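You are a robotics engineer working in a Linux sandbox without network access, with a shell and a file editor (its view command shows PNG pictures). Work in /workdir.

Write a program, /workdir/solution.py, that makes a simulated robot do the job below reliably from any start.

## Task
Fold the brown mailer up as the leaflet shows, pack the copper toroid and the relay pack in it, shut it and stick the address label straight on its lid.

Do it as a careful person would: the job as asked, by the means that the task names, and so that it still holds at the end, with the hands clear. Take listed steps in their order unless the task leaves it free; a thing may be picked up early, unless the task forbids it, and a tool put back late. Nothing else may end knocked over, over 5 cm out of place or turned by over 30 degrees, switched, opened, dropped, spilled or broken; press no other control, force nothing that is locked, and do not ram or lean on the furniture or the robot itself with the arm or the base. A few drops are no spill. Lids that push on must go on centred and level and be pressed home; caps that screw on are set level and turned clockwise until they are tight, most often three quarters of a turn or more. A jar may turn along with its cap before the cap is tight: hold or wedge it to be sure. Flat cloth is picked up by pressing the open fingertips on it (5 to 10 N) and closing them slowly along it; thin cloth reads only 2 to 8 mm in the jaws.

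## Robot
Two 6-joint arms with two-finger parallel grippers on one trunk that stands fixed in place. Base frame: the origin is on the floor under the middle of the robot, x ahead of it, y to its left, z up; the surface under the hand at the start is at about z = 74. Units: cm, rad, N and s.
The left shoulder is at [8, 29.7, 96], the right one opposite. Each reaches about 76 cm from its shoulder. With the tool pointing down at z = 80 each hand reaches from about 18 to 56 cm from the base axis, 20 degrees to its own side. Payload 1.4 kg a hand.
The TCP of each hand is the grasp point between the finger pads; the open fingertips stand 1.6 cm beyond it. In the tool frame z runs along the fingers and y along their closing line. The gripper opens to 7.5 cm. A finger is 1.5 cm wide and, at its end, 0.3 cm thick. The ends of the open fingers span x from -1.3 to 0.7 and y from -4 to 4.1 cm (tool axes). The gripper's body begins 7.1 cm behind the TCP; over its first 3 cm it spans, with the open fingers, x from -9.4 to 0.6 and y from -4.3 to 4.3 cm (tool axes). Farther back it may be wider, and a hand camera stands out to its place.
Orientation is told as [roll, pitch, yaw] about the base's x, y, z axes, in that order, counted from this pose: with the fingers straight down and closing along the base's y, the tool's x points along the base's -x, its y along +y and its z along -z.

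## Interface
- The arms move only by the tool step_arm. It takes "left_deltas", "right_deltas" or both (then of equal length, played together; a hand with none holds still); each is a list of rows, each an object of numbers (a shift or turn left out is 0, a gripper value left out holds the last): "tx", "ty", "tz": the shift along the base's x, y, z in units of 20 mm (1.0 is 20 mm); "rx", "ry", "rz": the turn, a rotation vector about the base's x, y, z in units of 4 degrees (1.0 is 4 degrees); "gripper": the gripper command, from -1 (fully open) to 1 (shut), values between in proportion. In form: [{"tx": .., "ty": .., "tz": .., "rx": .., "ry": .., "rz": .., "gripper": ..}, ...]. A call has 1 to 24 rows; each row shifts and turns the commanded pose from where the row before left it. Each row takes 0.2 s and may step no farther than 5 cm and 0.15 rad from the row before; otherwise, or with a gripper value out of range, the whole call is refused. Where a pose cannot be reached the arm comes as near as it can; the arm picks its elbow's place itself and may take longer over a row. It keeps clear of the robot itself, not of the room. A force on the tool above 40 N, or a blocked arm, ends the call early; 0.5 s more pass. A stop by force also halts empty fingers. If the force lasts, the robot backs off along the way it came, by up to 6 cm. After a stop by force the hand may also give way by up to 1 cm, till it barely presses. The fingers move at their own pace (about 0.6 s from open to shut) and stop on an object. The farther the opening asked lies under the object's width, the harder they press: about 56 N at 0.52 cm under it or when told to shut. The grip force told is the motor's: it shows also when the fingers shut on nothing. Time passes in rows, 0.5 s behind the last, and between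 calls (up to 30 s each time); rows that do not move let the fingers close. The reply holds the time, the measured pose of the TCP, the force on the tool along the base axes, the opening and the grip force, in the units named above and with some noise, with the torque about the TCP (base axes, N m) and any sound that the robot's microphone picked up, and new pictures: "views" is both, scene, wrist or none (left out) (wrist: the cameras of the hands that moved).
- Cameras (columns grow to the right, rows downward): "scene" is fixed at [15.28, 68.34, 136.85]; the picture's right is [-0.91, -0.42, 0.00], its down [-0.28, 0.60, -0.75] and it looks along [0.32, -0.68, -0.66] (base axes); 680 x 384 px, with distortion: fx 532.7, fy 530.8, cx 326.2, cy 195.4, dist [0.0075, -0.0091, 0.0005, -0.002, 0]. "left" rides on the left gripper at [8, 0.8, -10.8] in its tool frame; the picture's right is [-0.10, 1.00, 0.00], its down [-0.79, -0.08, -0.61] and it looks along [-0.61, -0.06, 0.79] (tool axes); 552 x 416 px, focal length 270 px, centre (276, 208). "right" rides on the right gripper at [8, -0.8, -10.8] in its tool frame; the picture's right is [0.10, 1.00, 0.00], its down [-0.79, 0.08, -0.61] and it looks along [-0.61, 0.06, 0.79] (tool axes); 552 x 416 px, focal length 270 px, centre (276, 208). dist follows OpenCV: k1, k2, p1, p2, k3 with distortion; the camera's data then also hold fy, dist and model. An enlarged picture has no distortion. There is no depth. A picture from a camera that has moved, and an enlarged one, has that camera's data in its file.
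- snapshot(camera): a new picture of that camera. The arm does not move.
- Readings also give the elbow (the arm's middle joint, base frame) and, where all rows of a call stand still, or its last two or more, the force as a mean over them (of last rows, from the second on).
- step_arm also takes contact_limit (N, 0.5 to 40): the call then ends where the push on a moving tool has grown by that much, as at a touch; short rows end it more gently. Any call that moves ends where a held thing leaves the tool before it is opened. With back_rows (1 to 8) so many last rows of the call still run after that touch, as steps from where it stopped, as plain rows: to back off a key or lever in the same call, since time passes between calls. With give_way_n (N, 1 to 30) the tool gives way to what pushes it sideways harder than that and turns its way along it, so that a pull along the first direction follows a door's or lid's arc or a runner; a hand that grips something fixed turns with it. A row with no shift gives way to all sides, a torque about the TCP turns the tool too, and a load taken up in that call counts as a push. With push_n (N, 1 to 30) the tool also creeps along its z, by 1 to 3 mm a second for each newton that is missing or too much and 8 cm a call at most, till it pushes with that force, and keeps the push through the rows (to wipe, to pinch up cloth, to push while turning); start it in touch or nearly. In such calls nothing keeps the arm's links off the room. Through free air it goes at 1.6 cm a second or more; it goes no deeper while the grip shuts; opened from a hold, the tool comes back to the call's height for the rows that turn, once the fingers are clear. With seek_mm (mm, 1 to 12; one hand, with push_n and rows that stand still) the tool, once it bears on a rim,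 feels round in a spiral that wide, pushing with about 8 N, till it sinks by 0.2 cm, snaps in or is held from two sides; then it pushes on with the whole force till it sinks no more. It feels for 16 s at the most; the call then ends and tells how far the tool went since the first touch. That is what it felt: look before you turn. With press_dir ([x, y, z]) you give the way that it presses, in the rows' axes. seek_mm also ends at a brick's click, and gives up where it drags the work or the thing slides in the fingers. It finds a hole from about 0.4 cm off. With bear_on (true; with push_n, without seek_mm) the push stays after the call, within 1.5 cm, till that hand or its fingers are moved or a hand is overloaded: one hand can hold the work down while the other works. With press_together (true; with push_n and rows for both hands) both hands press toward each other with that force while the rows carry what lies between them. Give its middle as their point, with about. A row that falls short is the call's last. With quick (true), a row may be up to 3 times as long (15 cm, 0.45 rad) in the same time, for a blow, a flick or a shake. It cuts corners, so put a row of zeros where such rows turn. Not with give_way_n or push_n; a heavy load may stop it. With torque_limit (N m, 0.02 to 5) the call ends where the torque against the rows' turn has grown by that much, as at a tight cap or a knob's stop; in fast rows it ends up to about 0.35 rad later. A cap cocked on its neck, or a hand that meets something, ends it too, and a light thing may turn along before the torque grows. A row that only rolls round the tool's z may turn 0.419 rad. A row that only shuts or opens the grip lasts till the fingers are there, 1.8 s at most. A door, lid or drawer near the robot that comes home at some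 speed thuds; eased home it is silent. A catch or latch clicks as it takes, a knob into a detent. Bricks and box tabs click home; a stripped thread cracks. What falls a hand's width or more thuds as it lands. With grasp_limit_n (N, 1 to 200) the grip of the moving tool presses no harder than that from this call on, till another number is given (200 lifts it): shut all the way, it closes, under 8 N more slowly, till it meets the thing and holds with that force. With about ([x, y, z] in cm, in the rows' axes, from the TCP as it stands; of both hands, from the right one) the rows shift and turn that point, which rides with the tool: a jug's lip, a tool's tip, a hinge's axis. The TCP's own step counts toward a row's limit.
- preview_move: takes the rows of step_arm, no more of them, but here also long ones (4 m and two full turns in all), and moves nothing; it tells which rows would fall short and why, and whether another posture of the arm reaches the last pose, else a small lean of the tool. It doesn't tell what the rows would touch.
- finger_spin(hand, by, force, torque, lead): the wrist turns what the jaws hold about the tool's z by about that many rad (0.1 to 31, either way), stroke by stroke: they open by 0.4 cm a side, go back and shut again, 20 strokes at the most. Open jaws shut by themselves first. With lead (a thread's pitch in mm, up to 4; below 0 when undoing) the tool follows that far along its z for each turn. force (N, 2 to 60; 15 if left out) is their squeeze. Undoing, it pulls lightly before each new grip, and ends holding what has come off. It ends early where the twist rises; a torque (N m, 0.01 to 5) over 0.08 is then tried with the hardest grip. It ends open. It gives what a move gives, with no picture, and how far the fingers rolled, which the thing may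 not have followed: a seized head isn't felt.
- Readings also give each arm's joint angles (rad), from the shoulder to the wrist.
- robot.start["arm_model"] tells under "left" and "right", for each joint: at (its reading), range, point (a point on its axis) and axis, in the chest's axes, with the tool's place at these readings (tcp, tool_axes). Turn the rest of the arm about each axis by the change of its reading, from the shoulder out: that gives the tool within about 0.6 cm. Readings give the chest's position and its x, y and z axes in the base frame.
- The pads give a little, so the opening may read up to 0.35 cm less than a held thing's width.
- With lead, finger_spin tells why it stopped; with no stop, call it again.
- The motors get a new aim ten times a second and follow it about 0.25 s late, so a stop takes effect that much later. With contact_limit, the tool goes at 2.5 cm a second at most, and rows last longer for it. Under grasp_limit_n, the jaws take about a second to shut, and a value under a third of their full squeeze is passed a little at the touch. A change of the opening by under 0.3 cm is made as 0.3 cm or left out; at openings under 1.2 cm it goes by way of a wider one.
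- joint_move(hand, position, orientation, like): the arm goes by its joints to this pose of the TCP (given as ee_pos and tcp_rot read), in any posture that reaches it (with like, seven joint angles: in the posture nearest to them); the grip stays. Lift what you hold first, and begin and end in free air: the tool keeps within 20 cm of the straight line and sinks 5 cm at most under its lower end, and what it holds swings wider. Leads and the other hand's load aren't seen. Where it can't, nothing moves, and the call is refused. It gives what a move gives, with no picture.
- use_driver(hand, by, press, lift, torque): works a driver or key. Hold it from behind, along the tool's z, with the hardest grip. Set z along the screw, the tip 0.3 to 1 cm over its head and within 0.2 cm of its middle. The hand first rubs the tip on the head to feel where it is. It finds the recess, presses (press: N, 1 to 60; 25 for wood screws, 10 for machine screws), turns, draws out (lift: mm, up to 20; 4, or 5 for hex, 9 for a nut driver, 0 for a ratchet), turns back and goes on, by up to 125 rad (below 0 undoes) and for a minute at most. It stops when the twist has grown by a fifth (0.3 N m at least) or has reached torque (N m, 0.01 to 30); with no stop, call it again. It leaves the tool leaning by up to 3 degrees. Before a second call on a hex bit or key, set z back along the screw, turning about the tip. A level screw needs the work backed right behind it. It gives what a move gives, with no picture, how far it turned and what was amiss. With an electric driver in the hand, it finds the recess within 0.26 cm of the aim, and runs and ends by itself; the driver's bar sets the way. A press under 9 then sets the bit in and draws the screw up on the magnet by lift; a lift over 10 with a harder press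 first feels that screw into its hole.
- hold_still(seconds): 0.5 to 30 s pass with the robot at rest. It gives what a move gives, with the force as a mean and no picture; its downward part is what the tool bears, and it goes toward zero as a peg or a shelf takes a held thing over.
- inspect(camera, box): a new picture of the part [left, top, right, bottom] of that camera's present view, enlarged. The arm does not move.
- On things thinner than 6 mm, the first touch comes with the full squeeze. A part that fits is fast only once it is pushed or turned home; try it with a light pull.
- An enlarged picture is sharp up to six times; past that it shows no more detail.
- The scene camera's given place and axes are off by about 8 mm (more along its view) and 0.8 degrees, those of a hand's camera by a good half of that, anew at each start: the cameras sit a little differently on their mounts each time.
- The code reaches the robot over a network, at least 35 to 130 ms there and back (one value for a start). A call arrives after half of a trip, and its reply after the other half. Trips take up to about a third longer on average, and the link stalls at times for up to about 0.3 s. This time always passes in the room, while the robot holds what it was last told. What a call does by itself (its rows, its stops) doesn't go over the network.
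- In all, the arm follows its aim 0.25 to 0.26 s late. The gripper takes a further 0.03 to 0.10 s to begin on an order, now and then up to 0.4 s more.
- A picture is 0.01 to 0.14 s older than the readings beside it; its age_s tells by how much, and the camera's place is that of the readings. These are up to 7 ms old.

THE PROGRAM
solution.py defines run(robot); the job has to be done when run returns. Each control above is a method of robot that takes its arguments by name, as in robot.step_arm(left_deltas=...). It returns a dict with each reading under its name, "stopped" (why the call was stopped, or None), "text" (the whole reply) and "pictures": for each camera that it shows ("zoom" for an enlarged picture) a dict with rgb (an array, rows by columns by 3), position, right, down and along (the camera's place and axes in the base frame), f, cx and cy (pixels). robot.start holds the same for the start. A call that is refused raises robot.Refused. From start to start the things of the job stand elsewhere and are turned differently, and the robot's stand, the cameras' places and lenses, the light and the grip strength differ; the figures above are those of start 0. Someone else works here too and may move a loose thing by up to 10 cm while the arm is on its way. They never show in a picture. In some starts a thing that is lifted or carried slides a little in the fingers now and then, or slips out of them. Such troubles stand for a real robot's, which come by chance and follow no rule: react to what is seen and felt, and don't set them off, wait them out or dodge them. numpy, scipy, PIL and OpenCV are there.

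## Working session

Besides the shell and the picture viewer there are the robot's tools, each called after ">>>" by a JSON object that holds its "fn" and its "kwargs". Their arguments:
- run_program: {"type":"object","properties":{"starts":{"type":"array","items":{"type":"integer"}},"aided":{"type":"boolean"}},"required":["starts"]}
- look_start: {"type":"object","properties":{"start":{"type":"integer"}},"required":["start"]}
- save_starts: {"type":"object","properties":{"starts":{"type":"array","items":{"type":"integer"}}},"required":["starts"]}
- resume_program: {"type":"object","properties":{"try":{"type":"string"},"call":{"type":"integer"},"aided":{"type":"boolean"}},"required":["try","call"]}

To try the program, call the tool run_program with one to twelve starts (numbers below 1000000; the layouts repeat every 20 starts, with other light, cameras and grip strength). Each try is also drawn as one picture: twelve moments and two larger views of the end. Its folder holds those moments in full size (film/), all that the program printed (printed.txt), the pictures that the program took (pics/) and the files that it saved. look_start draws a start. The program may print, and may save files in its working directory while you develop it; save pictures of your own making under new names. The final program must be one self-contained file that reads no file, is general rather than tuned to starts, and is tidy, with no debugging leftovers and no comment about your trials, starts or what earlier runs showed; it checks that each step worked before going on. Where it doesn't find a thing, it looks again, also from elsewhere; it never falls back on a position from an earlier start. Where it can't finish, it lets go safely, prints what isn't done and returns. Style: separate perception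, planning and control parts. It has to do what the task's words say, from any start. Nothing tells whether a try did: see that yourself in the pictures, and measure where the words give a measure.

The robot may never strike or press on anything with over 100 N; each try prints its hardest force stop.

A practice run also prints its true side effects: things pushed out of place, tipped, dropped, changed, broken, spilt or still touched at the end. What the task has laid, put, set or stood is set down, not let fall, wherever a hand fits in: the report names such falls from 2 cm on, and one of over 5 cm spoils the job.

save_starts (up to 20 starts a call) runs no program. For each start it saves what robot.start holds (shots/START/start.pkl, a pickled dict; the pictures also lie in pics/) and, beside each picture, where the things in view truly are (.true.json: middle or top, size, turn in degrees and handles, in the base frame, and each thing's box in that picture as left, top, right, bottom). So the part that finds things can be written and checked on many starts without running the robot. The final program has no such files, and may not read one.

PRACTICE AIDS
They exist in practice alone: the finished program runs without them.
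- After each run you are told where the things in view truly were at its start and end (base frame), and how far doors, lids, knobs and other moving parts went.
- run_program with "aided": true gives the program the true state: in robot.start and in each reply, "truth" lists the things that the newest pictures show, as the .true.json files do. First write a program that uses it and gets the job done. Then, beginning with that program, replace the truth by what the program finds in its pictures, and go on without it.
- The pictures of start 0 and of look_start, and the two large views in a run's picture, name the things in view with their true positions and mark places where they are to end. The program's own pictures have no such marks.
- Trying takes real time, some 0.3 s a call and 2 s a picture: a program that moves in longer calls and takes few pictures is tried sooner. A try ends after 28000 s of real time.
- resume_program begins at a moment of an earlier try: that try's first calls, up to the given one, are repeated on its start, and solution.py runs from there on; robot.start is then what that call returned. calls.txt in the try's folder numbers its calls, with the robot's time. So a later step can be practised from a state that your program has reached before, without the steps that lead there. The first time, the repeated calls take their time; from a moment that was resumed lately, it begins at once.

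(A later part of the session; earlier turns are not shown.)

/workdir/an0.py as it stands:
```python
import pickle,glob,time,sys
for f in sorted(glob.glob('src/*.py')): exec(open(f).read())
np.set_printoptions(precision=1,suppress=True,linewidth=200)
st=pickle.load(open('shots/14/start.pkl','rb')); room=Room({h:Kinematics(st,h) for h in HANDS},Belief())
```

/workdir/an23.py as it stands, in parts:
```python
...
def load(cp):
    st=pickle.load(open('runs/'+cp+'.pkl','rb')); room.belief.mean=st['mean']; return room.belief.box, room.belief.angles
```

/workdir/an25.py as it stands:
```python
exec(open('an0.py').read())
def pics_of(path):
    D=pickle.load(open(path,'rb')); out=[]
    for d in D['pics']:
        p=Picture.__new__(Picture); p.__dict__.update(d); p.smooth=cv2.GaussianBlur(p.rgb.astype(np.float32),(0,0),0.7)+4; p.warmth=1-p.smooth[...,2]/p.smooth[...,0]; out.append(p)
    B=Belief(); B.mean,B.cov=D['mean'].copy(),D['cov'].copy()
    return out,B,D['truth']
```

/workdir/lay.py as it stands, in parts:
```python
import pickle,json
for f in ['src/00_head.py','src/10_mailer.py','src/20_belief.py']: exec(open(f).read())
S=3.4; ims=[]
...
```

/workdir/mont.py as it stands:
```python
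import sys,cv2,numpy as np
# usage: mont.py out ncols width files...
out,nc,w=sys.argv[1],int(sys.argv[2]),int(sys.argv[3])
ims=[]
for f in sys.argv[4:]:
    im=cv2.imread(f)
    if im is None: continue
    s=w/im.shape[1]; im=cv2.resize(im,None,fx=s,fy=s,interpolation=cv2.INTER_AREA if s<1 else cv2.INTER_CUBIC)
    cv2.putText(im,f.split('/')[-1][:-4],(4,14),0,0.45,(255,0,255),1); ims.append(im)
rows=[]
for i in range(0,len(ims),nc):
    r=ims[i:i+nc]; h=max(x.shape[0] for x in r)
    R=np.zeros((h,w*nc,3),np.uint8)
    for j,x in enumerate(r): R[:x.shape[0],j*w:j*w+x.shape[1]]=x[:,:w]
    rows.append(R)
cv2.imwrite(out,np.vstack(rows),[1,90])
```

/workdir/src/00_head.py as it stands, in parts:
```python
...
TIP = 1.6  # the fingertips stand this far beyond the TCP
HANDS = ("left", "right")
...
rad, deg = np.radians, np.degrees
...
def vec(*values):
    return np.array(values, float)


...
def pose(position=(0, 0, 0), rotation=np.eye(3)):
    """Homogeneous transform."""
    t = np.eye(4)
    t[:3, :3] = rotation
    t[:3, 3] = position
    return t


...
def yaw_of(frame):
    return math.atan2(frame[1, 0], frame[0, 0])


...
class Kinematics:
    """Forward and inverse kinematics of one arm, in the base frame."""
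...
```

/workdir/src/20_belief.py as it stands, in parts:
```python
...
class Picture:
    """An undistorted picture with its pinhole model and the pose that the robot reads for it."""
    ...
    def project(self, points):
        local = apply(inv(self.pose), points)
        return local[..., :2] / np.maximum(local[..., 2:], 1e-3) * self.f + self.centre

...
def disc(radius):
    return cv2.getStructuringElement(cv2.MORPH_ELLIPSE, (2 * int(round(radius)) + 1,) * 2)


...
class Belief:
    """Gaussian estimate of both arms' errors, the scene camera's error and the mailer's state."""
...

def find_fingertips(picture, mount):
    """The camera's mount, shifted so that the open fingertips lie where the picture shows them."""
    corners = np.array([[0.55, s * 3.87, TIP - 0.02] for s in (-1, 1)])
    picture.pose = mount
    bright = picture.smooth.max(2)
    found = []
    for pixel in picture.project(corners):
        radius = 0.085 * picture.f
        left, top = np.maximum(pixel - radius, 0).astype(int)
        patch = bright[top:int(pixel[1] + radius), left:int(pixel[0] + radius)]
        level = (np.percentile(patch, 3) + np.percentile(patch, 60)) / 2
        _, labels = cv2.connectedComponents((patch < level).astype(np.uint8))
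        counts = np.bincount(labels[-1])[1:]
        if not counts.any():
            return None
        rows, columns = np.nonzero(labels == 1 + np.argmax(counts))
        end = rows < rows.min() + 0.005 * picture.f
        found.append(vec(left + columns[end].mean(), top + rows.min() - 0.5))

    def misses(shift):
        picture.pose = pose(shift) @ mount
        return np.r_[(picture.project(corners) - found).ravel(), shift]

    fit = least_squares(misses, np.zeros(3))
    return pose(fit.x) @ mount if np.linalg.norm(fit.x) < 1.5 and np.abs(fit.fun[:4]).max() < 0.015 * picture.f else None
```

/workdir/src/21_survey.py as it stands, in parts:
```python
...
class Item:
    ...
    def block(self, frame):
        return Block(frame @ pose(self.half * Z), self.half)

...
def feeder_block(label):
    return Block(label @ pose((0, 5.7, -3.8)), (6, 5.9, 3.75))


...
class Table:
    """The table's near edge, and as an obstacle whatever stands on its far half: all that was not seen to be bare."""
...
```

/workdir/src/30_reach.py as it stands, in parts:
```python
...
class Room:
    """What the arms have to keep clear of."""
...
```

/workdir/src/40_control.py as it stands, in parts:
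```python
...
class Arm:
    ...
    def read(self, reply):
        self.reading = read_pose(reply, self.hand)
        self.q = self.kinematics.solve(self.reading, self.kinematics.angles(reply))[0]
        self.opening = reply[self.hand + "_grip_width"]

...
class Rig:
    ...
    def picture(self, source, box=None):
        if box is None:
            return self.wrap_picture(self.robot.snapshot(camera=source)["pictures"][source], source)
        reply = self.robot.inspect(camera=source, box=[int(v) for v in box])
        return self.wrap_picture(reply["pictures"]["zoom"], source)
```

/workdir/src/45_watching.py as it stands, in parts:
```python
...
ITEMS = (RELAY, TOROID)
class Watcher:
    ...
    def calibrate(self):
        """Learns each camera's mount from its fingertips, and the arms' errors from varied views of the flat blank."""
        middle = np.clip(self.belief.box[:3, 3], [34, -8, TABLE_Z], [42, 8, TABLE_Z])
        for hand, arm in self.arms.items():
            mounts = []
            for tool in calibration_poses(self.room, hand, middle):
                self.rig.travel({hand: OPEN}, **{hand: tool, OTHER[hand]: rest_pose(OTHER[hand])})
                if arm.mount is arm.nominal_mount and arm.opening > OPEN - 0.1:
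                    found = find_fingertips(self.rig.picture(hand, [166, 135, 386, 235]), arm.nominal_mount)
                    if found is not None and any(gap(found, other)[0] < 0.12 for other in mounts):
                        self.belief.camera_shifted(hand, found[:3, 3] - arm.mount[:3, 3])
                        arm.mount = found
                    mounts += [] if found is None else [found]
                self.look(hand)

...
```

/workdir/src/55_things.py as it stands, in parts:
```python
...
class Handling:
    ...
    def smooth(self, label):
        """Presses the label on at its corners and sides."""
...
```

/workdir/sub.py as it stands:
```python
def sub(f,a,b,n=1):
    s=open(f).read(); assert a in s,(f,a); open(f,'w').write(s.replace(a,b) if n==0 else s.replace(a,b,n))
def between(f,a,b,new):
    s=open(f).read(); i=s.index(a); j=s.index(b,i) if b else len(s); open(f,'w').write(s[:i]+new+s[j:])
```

```bash
cd /workdir && grep -v "^     at" runs/119_start25/printed.txt | cut -c1-170 | head -52; echo; grep -v "^     at" runs/119_start37/printed.txt | cut -c1-150 | sed -n '1,200p' | grep -v "look\[" | head -70
```

```text
  survey[20] box [ 43.2   6.7 -84.9] err [0.3 0.1 0.1] 
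   edge 20.0 label [ 47.5 -33.  -96. ] [('relay pack', array([59.6, 34.9, 99. ])), ('copper toroid', array([46.7, 35.9,  0. ]))]
TASK calibration call 20 t 20 real 26 cpu 8
  look[23] box [ 43.4   6.6 -84.9] err [0.5 0.  0.1] 
  look[26] box [ 43.5   6.6 -84.9] err [0.6 0.  0.1] 
  look[29] box [ 43.4   6.6 -84.9] err [0.5 0.  0.1] 
  look[32] box [ 43.4   6.5 -84.9] err [ 0.5 -0.1  0.1] 
  look[35] box [ 43.5   6.5 -85. ] err [ 0.6 -0.1  0. ] 
  look[38] box [ 43.5   6.5 -85. ] err [ 0.6 -0.1  0. ] 
  look[41] box [ 43.4   6.2 -85.1] err [ 0.5 -0.4 -0.1] 
  look[44] box [ 43.4   6.2 -85.1] err [ 0.5 -0.4 -0.1] 
  look[47] box [ 43.3   6.  -85.2] err [ 0.4 -0.6 -0.2] 
  obs[51] box [ 43.2   6.2 -85.1] err [ 0.3 -0.4 -0.1] 
TASK clearing call 51 t 59 real 59 cpu 12
  item relay pack True [ 59.8  34.2 100.4] [58.9, 34.9, 74.8] 101.0
     taken[61] l tip [-26.5  19.6   0.7] w 6.50 f [-14.2, -0.9, 2.6]  
     set down[66] l tip [-34.6  -1.8   0.8] w 6.50 f [1.1, 1.4, 6.0]  
  obs[71] box [ 43.2   6.2 -85. ] err [ 0.3 -0.4  0. ] 
TASK clearing call 71 t 97 real 93 cpu 20
  item relay pack True [37.8 40.8 20. ] [36.7, 41.0, 74.8] 20.0
     taken[79] l tip [-35.1  -2.2   0.2] w 4.79 f [-4.6, -0.2, 1.9]  
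     set down[84] l tip [-34.5  -2.1   0.3] w 4.10 f [-1.1, -0.4, 3.5]  
  obs[89] box [ 43.2   6.2 -85. ] err [ 0.3 -0.4  0. ] 
TASK clearing call 89 t 130 real 122 cpu 29
  item relay pack True [37.9 40.4 -0.2] [37.0, 40.6, 74.8] 0.0
     taken[98] l tip [-34.5  -2.6   0.2] w 4.79 f [-1.9, 0.3, 2.1]  
     set down[103] l tip [-34.7  -2.1   0.3] w 4.10 f [-0.8, -0.8, 3.2]  
  obs[108] box [ 43.2   6.2 -85. ] err [ 0.3 -0.4  0. ] 
TASK clearing call 108 t 164 real 152 cpu 38
  item relay pack True [38.4 40.7 -0.2] [37.4, 40.9, 74.8] 1.0
     taken[116] l tip [-34.8  -1.9   0.1] w 4.79 f [-0.2, 1.0, 2.4]  
     set down[121] l tip [-34.5  -2.    0.2] w 4.14 f [1.0, -1.0, 3.0]  
  obs[126] box [ 43.2   6.2 -84.9] err [ 0.3 -0.4  0.1] 
TASK clearing call 126 t 196 real 181 cpu 47
  obs[130] box [ 43.2   6.2 -84.9] err [ 0.3 -0.4  0.1] 
TASK front call 130 t 205 real 195 cpu 55
  move [ 43.2   6.2 -84.9] -> [ 37.5   0.  -92. ]
  look[132] box [ 43.2   6.2 -84.9] err [ 0.3 -0.4  0.1] 
  obs[139] box [ 39.4   1.3 -89.6] err [ 0.2 -0.5 -0.6] 
  move [ 39.4   1.3 -89.6] -> [ 37.5   0.  -92. ]
  look[141] box [ 39.4   1.3 -89.6] err [ 0.2 -0.5 -0.6] 
  obs[148] box [ 38.2  -0.1 -90.4] err [ 0.1 -0.5 -0.4] 
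  look[150] box [ 38.2  -0.1 -90.4] err [ 0.1 -0.5 -0.4] 
     catch[157] l tip [-3.5 -7.1 -1.4] w 6.50 f [-2.8, 3.9, 21.8] tilt -0.7 drift -0.3 
   [158] stopped in row 2 (left hand): the force on the tool passed its limit at 40 N (the readings are from after the 
front: a hand was stopped
     trouble:  ['fold_front', 'pinch', 'catch_edge', 'play', 'play', 'send']
  obs[164] box [ 38.   -0.1 -90.3] err [ 0.1 -0.5 -0.3] 
TASK front call 164 t 264 real 254 cpu 70
  look[166] box [ 38.   -0.1 -90.3] err [ 0.1 -0.5 -0.3] 
     catch[173] l tip [-3.4 -7.  -1.4] w 6.61 f [-0.2, -0.1, 22.4] tilt -0.7 drift -0.3 
front: out of the left arm's reach

  survey[10] box [ 32.3   2.9 -99.1] err [ 0.2 -0.2 -0.1] 
   edge 25.5 label [  38.   -37.5 -108. ] [('relay pack', array([ 38.9,  34.3, -48. ])), ('copper toroid', array([61.3, 12.2,  0. ]))]
TASK calibration call 10 t 8 real 13 cpu 4
  obs[42] box [ 31.8   3.1 -98.7] err [-0.3  0.   0.3] 
TASK clearing call 42 t 54 real 49 cpu 9
  item relay pack True [ 38.   34.6 132.1] [38.3, 34.7, 74.8] -48.0
     taken[51] l tip [-32.2   1.2   0.2] w 4.51 f [-0.6, -0.2, 3.6]  
     set down[56] l tip [-38.    0.1   0.3] w 4.16 f [-0.3, -2.0, 4.7]  
  obs[61] box [ 31.8   3.1 -98.7] err [-0.3  0.   0.3] 
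TASK clearing call 61 t 84 real 75 cpu 15
  item relay pack True [37.9 40.5 -0. ] [38.1, 40.5, 74.8] 0.0
     taken[67] l tip [-37.9   0.4   0.3] w 4.79 f [-1.4, 0.7, 2.7]  
     set down[72] l tip [-37.9   0.1   0.3] w 4.16 f [-0.9, 0.0, 2.9]  
  obs[77] box [ 31.8   3.1 -98.7] err [-0.3  0.   0.3] 
TASK clearing call 77 t 110 real 99 cpu 21
  item relay pack True [37.5 40.4  0.3] [37.9, 40.4, 74.8] 0.0
     taken[87] l tip [-39.1   0.2   1.7] w 4.20 f [-3.6, -0.9, 12.3]  
clearing: the relay pack slipped from the fingers
     trouble:  ['clear_the_way', 'transfer', 'carry']
  obs[104] box [ 31.8   3.1 -98.7] err [-0.3  0.   0.3] 
TASK clearing call 104 t 145 real 129 cpu 27
  item copper toroid True [60.4 12.8  0. ] [60.8, 12.6, 74.8] -39.0
     taken[114] l tip [-13.8  27.6   1.1] w 4.77 f [-9.2, 3.5, 1.9]  
     set down[119] l tip [-36.6  10.1   1.3] w 4.39 f [-2.5, 0.0, 7.2]  
  obs[124] box [ 31.8   3.1 -98.7] err [-0.3  0.   0.3] 
TASK clearing call 124 t 178 real 156 cpu 32
  obs[128] box [ 31.8   3.1 -98.7] err [-0.3  0.   0.3] 
TASK front call 128 t 185 real 166 cpu 37
  move [ 31.8   3.1 -98.7] -> [ 37.5   6.  -92. ]
  obs[139] box [ 36.3   5.3 -95. ] err [-0.3  0.   0. ] 
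     catch[148] l tip [-3.4 -6.9 -0.1] w 6.97 f [0.8, -0.5, 23.5] tilt -0.7 drift 0.1 
     rolled[149] l tip [-3.2 -5.1  0.8] w 3.86 f [-2.9, 1.0, 19.6]  
  obs[154] box [ 35.8   5.4 -94.8] err [-0.3  0.1  0.2] 
TASK front call 154 t 226 real 205 cpu 44
  move [ 35.8   5.4 -94.8] -> [ 37.5   6.  -92. ]
  obs[163] box [ 37.    5.6 -93.4] err [-0.3  0.1 -0.4] 
     catch[172] l tip [-3.4 -7.2 -0.1] w 6.57 f [1.7, -0.9, 24.0] tilt -0.7 drift 0.2 
   [173] stopped in row 13 (left hand): the force on the tool passed its limit at 40 N (the readings are from after the
front: a hand was stopped
     trouble: front=9 ['fold_front', 'pinch', 'play', 'play', 'send']
  obs[179] box [ 37.    5.7 -93.3] err [-0.3  0.1 -0.3] front=9/8
TASK front call 179 t 265 real 240 cpu 50
     rolled[184] l tip [-2.9 -5.   0.1] w 0.50 f [-4.0, 2.4, 16.4]  
  obs[189] box [ 36.4   5.8 -93.4] err [-0.3  0.1 -0.4] front=7/6
TASK front call 189 t 284 real 260 cpu 52
     rolled[194] l tip [-2.9 -6.4  1.4] w 5.23 f [-4.5, 1.1, 19.4]  
  obs[199] box [ 36.9   5.8 -93.4] err [-0.3  0.1 -0.4] front=13/13
TASK front call 199 t 302 real 281 cpu 55
     rolled[204] l tip [-3.2 -6.4  1.4] w 5.12 f [-5.7, 2.8, 22.0]  
  obs[209] box [ 37.4   5.8 -93.6] err [-0.4  0.2  0.4] front=16/16
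TASK front call 209 t 320 real 298 cpu 57
  obs[222] box [ 38.5   6.  -99.8] err [-0.3  0.2  0.2] front=70/70
TASK back call 222 t 350 real 328 cpu 60
  move [ 38.5   6.  -99.8] -> [ 37.5   6.  -92. ]
  obs[236] box [ 38.1   6.  -91.8] err [-0.4  0.2  0.2] front=70/70 rfe=0/3
     catch[246] r tip [ 9.3  6.2 -0.2] w 7.12 f [4.4, 1.9, 23.4] tilt -0.7 drift -0.3 
     pinched[247] r tip [9.4 5.8 0.2] w 5.71 f [1.2, 2.5, 24.3]  
back: the fingers did not catch the back wall
     trouble:  ['fold_back', 'raise_back_wall']
  obs[254] box [ 38.1   6.  -91.7] err [-0.5  0.2  0.3] front=70/69 ri=0/-3 rfe=0/3
TASK back call 254 t 396 real 376 cpu 68
     catch[264] r tip [ 9.4  6.3 -0.1] w 7.01 f [1.7, 1.2, 22.0] tilt -0.7 drift -0.2 
     pinched[265] r tip [9.6 4.6 0. ] w 2.31 f [-3.8, -0.6, 20.9]  
back: the fingers did not catch the back wall
     trouble:  ['fold_back', 'raise_back_wall']
  obs[272] box [ 38.5   5.9 -91.5] err [-0.5  0.1  0.5] front=70/69 ri=0/-4 rfe=0/3
TASK back call 272 t 425 real 402 cpu 72
     catch[282] r tip [ 9.5  6.3 -0.1] w 7.10 f [2.3, 0.9, 22.4] tilt -0.7 drift -0.2 
     pinched[283] r tip [9.5 6.1 0.3] w 7.06 f [5.0, 2.8, 22.8]  
     pushed[297] l tip [-5.2  5.2 16.3] w 0.00 f [1.0, -0.8, -3.1]  front=70 back=87 lid=7
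```

```bash
cd /workdir && cat > an33.py <<'E'
exec(open('an25.py').read())
np.set_printoptions(precision=2,suppress=True,linewidth=200)
F=lambda f:None if f is None else np.r_[f[:2,3],deg(yaw_of(f))].round(1)
def state(tr,n):
    st=pickle.load(open('runs/%s/cp%03d.pkl'%(tr,n),'rb')); B=Belief(); B.mean,B.cov=st['mean'],st['cov']
    R=Room({h:Kinematics(st['start'],h) for h in HANDS},B); tb=Table.__new__(Table); tb.__dict__.update(st['table']); R.things['table']=tb; R.things['feeder']=feeder_block(st['label'])
    places={i:st['places'][i.name] for i in ITEMS if i.name in st['places']}
    for i,f in places.items(): R.things[i.name]=i.block(f)
    return st,R,B,places
if __name__=='__main__':
  for tr,n in (('119_start25',51),('119_start34',50),('119_start37',42)):
    st,R,B,places=state(tr,n)
    for h in HANDS:
        a=st['arms'][h]; print(tr,h,'mount',a['mount'][:3,3]-a['nominal_mount'][:3,3],B.mean[B.part[h]][:22])
E
python3 an33.py; sed -n '/^8[2-9] /p' runs/119_start37/log.txt | cut -c1-110; ls runs/119_start25 | head -40 | tr '\n' ' '; python3 mont.py v/a.jpg 4 400 runs/119_start25/s0{23,26,29,32,35,38,41,44,47}_look*.jpg runs/119_start25/s051*.jpg
```

```text
119_start25 left mount [0. 0. 0.] [ 0.57 -0.05 -0.3  -1.33  0.73  0.09 -1.01 -0.15  2.42 -0.44 -0.08 -0.04  0.25 -0.06  0.18  0.45 -1.24 -0.51  0.19 -0.21 -0.28 -0.42]
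119_start25 right mount [-0.   -0.05 -0.02] [ 0.14 -0.14 -0.03  0.5   2.09 -0.79  0.12 -0.13 -0.32 -0.06  0.15 -0.71  0.61  0.35  0.2   0.15 -0.73 -0.54  0.36 -0.37 -0.36 -0.75]
119_start34 left mount [-0.23 -0.04  0.51] [-0.4  -0.04  0.14  0.52 -1.26 -0.2   0.54  0.25 -0.62  0.08 -0.16  0.16  0.44  0.19  0.29  0.04 -1.16 -0.45  0.06 -0.45 -0.47 -0.41]
119_start34 right mount [ 0.22  0.52 -0.33] [ 0.17 -0.04 -0.2   0.64  0.63 -0.7   0.36 -0.43 -0.41 -0.39  0.22 -0.94  0.57 -0.09  0.33  0.27 -0.95 -0.39  0.35 -0.09 -0.68 -0.43]
119_start37 left mount [-0.19  0.35 -0.22] [-0.23 -0.18  0.7   0.08 -0.57 -0.3   0.32  0.21 -0.3   0.28  0.02 -0.01  0.56  0.17  0.46  0.02 -1.11 -0.63 -0.13 -0.34 -0.83 -0.49]
119_start37 right mount [0.02 0.28 0.63] [ 0.24  0.2  -0.25  0.38  1.34  1.06  0.43  0.17 -0.8  -0.15 -0.32  0.82  0.41  0.    0.51  0.08 -0.99 -0.63  0.09  0.   -0.71 -0.39]
82 122.3 l4 [37.66, 40.57, 78.58] w7.50 f[-0.4, 0.6, 3.6] | [36.54, -29.92, 93.62] w0.00 f[-6.3, 0.6, -2.1]
83 123.3 l2 [37.43, 40.62, 78.49] w7.50 f[-7.2, -2.0, 1.4] | [36.55, -29.92, 93.59] w0.00 f[-6.0, 0.5, -2.7]
84 124.3 l2 [37.9, 40.54, 78.48] w7.50 f[-5.3, -1.2, 1.8] | [36.56, -29.92, 93.59] w0.00 f[-5.2, 0.1, -2.9]
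85 125.3 l2 [37.19, 40.54, 78.42] w7.50 f[5.3, 0.2, -2.8] | [36.57, -29.92, 93.6] w0.00 f[-6.2, 1.1, -2.6]
86 127.0 l5 [38.05, 40.84, 77.21] w7.48 f[-6.7, -3.8, 14.9] | [36.59, -29.93, 93.62] w0.00 f[-4.6, -0.1, -2.5]
87 129.3 l7 [38.22, 41.99, 77.1] w4.20 f[-3.6, -0.9, 12.3] | [36.62, -29.94, 93.64] w0.00 f[-5.9, 0.3, -1.9]
88 130.7 l4 [37.58, 41.12, 78.43] w2.12 f[-0.6, -0.5, -4.0] | [36.63, -29.94, 93.65] w0.00 f[-4.7, 0.1, -1.5]
89 132.9 l7 [37.36, 40.96, 82.02] w5.12 f[1.6, 0.4, -3.9] | [36.65, -29.94, 93.67] w0.00 f[-4.2, 0.6, -2.0]
calls.txt cp020.pkl cp051.pkl cp071.pkl cp089.pkl cp108.pkl cp126.pkl cp130.pkl cp164.pkl cp180.pkl cp193.pkl cp209.pkl cp225.pkl cp240.pkl cp250.pkl cp260.pkl cp270.pkl cp280.pkl film film.png k020_survey.pkl k023_look.pkl k026_look.pkl k029_look.pkl k032_look.pkl k035_look.pkl k038_look.pkl k041_look.pkl k044_look.pkl k047_look.pkl k051_obs.pkl k055_item.pkl k071_obs.pkl k075_item.pkl k089_obs.pkl k092_item.pkl k108_obs.pkl k110_item.pkl k126_obs.pkl k130_obs.pkl 
```

View /workdir/v/a.jpg

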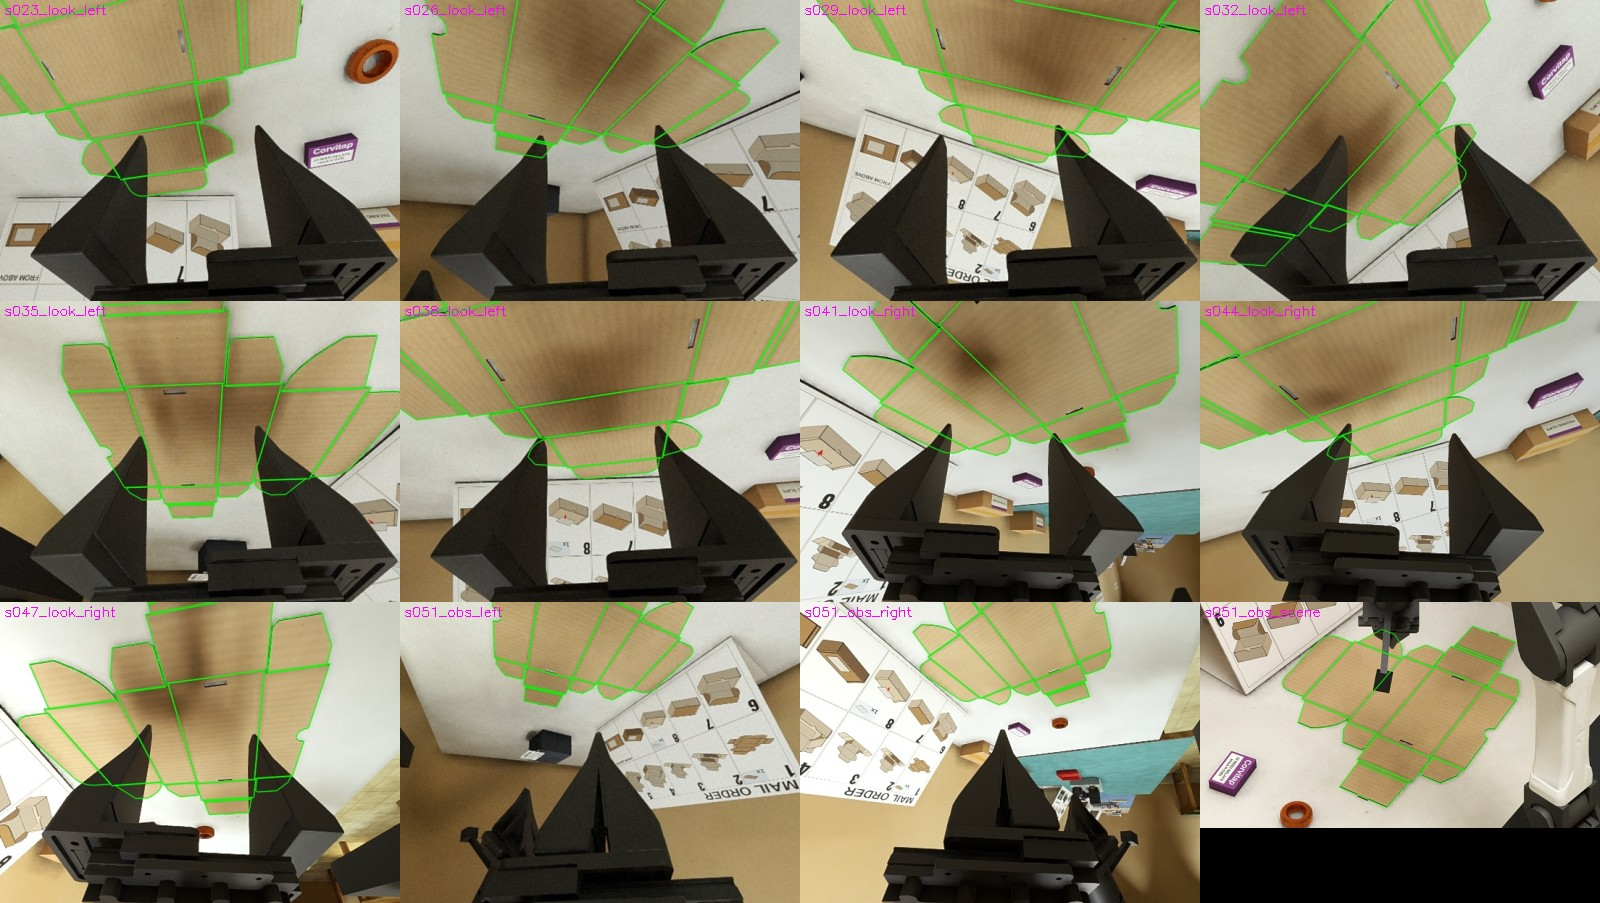

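```bash
cd /workdir && ls runs/119_start25/pics | head -50 | tr '\n' ' '; cat > an34.py <<'E'
exec(open('an33.py').read())
import json
def loadpic(f,src):
    d=json.load(open(f[:-4]+'.json')); d['rgb']=cv2.imread(f)[...,::-1]; return d
st=pickle.load(open('runs/119_start25/cp051.pkl','rb'))
fs=sorted(glob.glob('runs/119_start25/pics/*zoom*.png'))[:8]
print(fs,open(fs[0][:-4]+'.json').read()[:600])
E
python3 an34.py; python3 mont.py v/a.jpg 4 400 $(ls runs/119_start25/pics/*zoom*.png | head -8)
```

```text
000_left.json 000_left.png 000_right.json 000_right.png 000_scene.json 000_scene.png 002_left.json 002_left.png 003_right.json 003_right.png 006_left.json 006_left.png 007_right.json 007_right.png 009_left.json 009_left.png 010_right.json 010_right.png 011_scene.json 011_scene.png 014_left.json 014_left.png 015_right.json 015_right.png 017_left.json 017_left.png 018_right.json 018_right.png 021_left.json 021_left.png 022_right.json 022_right.png 023_scene.json 023_scene.png 025_zoom.json 025_zoom.png 027_left.json 027_left.png 029_zoom.json 029_zoom.png 030_left.json 030_left.png 033_zoom.json 033_zoom.png 034_left.json 034_left.png 036_zoom.json 036_zoom.png 037_left.json 037_left.png 119_start25 left mount [0. 0. 0.] [ 0.57 -0.05 -0.3  -1.33  0.73  0.09 -1.01 -0.15  2.42 -0.44 -0.08 -0.04  0.25 -0.06  0.18  0.45 -1.24 -0.51  0.19 -0.21 -0.28 -0.42]
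119_start25 right mount [-0.   -0.05 -0.02] [ 0.14 -0.14 -0.03  0.5   2.09 -0.79  0.12 -0.13 -0.32 -0.06  0.15 -0.71  0.61  0.35  0.2   0.15 -0.73 -0.54  0.36 -0.37 -0.36 -0.75]
119_start34 left mount [-0.23 -0.04  0.51] [-0.4  -0.04  0.14  0.52 -1.26 -0.2   0.54  0.25 -0.62  0.08 -0.16  0.16  0.44  0.19  0.29  0.04 -1.16 -0.45  0.06 -0.45 -0.47 -0.41]
119_start34 right mount [ 0.22  0.52 -0.33] [ 0.17 -0.04 -0.2   0.64  0.63 -0.7   0.36 -0.43 -0.41 -0.39  0.22 -0.94  0.57 -0.09  0.33  0.27 -0.95 -0.39  0.35 -0.09 -0.68 -0.43]
119_start37 left mount [-0.19  0.35 -0.22] [-0.23 -0.18  0.7   0.08 -0.57 -0.3   0.32  0.21 -0.3   0.28  0.02 -0.01  0.56  0.17  0.46  0.02 -1.11 -0.63 -0.13 -0.34 -0.83 -0.49]
119_start37 right mount [0.02 0.28 0.63] [ 0.24  0.2  -0.25  0.38  1.34  1.06  0.43  0.17 -0.8  -0.15 -0.32  0.82  0.41  0.    0.51  0.08 -0.99 -0.63  0.09  0.   -0.71 -0.39]
['runs/119_start25/pics/025_zoom.png', 'runs/119_start25/pics/029_zoom.png', 'runs/119_start25/pics/033_zoom.png', 'runs/119_start25/pics/036_zoom.png', 'runs/119_start25/pics/040_zoom.png', 'runs/119_start25/pics/043_zoom.png', 'runs/119_start25/pics/047_zoom.png', 'runs/119_start25/pics/050_zoom.png'] {"position": [39.01, 17.85, 100.32], "right": [0.083, 0.996, -0.0344], "down": [0.8235, -0.0492, 0.5652], "along": [0.5612, -0.0752, -0.8243], "f": 678.1, "cx": 276.0, "cy": 265.7, "age_s": 0.031}
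```

View /workdir/v/a.jpg

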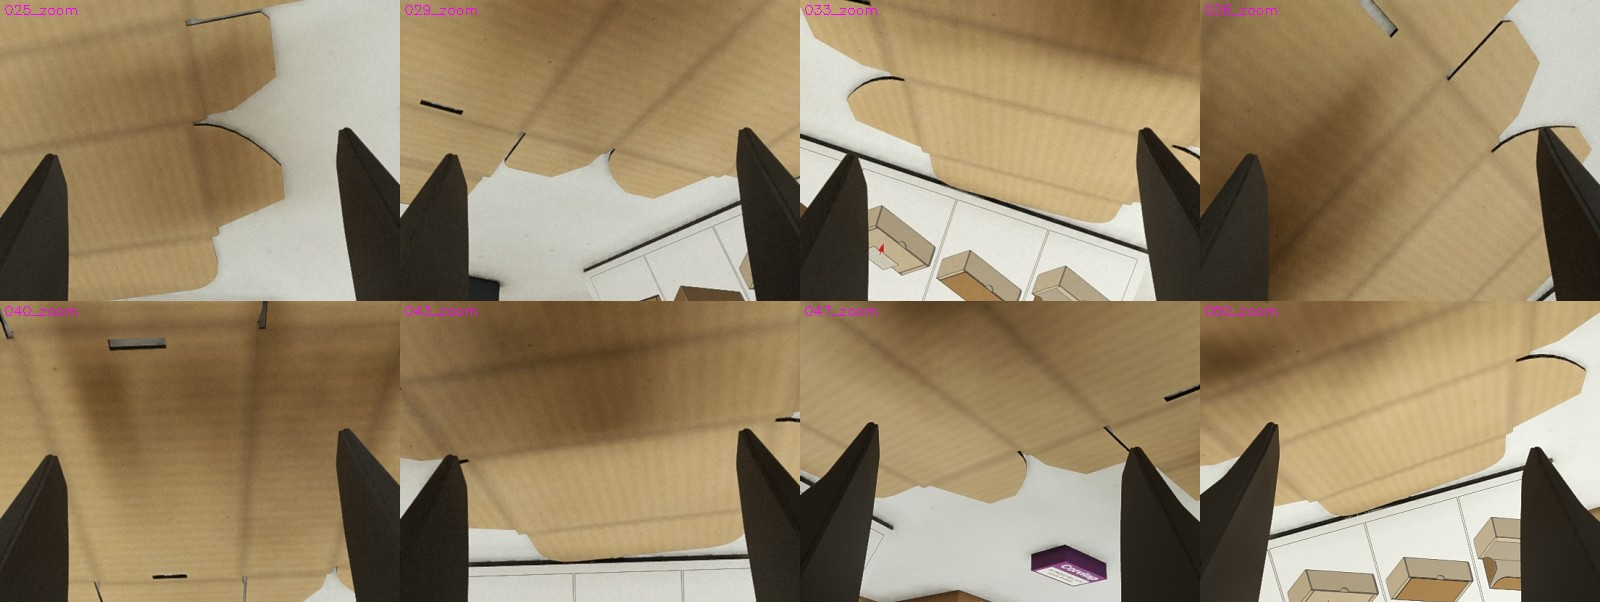

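```bash
cd /workdir && python3 - <<'E'
from sub import *
between('src/20_belief.py','def find_fingertips(',None,'''def find_fingertips(picture, mount):
    """The camera's mount, shifted so that the open fingertips lie where a close-up shows them; or None."""
    corners = np.array([[0.55, s * 3.87, TIP - 0.02] for s in (-1, 1)])
    found, width = [], int(picture.size[0]) // 2
    for left in (0, width):
        bright = picture.smooth[:, left:left + width].max(2)
        finger, ground = np.percentile(bright, 3), np.percentile(bright[:len(bright) // 2], 50)
        labels = cv2.connectedComponents(cv2.morphologyEx(np.uint8(bright < 0.6 * finger + 0.4 * ground), cv2.MORPH_OPEN, disc(2)))[1]
        counts = np.bincount(labels[-1])[1:]
        if not counts.any():
            return None
        rows, columns = np.nonzero(labels == 1 + np.argmax(counts))
        found.append(vec(left + columns[rows < rows.min() + 0.005 * picture.f].mean(), rows.min() - 0.5))

    def misses(shift):
        picture.pose = pose(shift) @ mount
        return np.r_[(picture.project(corners) - found).ravel(), shift]

    fit = least_squares(misses, np.zeros(3))
    return pose(fit.x) @ mount if np.linalg.norm(fit.x) < 2.8 and np.abs(fit.fun[:4]).max() < 0.015 * picture.f else None
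''')
sub('src/45_watching.py','[166, 135, 386, 235]','[156, 115, 396, 245]')
E
cat > an34.py <<'E'
exec(open('an33.py').read())
import json
def loadpic(f,src):
    d=json.load(open(f[:-4]+'.json')); d['rgb']=cv2.imread(f)[...,::-1]; return Picture(d,src)
for tr,n in (('119_start25',51),('119_start34',50),('119_start37',42)):
    st=pickle.load(open('runs/%s/cp%03d.pkl'%(tr,n),'rb'))
    for f in sorted(glob.glob('runs/%s/pics/0[0-5]*zoom*.png'%tr)):
        p=loadpic(f,'left')
        if abs(p.f-678.1)>1: continue
        h='left' if p.read[1,3]>0 else 'right'; m0=st['arms'][h]['nominal_mount']; m=find_fingertips(p,m0); print(f[5:],h,None if m is None else m[:3,3]-m0[:3,3])
E
python3 an34.py
```

```text
119_start25 left mount [0. 0. 0.] [ 0.57 -0.05 -0.3  -1.33  0.73  0.09 -1.01 -0.15  2.42 -0.44 -0.08 -0.04  0.25 -0.06  0.18  0.45 -1.24 -0.51  0.19 -0.21 -0.28 -0.42]
119_start25 right mount [-0.   -0.05 -0.02] [ 0.14 -0.14 -0.03  0.5   2.09 -0.79  0.12 -0.13 -0.32 -0.06  0.15 -0.71  0.61  0.35  0.2   0.15 -0.73 -0.54  0.36 -0.37 -0.36 -0.75]
119_start34 left mount [-0.23 -0.04  0.51] [-0.4  -0.04  0.14  0.52 -1.26 -0.2   0.54  0.25 -0.62  0.08 -0.16  0.16  0.44  0.19  0.29  0.04 -1.16 -0.45  0.06 -0.45 -0.47 -0.41]
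119_start34 right mount [ 0.22  0.52 -0.33] [ 0.17 -0.04 -0.2   0.64  0.63 -0.7   0.36 -0.43 -0.41 -0.39  0.22 -0.94  0.57 -0.09  0.33  0.27 -0.95 -0.39  0.35 -0.09 -0.68 -0.43]
119_start37 left mount [-0.19  0.35 -0.22] [-0.23 -0.18  0.7   0.08 -0.57 -0.3   0.32  0.21 -0.3   0.28  0.02 -0.01  0.56  0.17  0.46  0.02 -1.11 -0.63 -0.13 -0.34 -0.83 -0.49]
119_start37 right mount [0.02 0.28 0.63] [ 0.24  0.2  -0.25  0.38  1.34  1.06  0.43  0.17 -0.8  -0.15 -0.32  0.82  0.41  0.    0.51  0.08 -0.99 -0.63  0.09  0.   -0.71 -0.39]
119_start25/pics/025_zoom.png left [-0.58 -0.06  1.47]
119_start25/pics/029_zoom.png left [-0.58 -0.07  1.47]
119_start25/pics/033_zoom.png left None
119_start25/pics/036_zoom.png left [-0.55 -0.04  1.4 ]
119_start25/pics/040_zoom.png left [-0.57 -0.06  1.45]
119_start25/pics/043_zoom.png left [-0.58 -0.07  1.47]
119_start25/pics/047_zoom.png right [ 0.01 -0.05 -0.02]
119_start25/pics/050_zoom.png left None
119_start25/pics/054_zoom.png right [ 0.02 -0.05 -0.03]
119_start34/pics/024_zoom.png left [-0.22 -0.04  0.54]
119_start34/pics/028_zoom.png left None
119_start34/pics/041_zoom.png right [ 0.2   0.51 -0.31]
119_start34/pics/045_zoom.png right [ 0.2   0.52 -0.3 ]
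119_start37/pics/013_zoom.png left [-0.19  0.35 -0.2 ]
119_start37/pics/017_zoom.png left [-0.19  0.35 -0.19]
119_start37/pics/030_zoom.png right [0.02 0.27 0.64]
119_start37/pics/034_zoom.png right [0.03 0.27 0.63]
```

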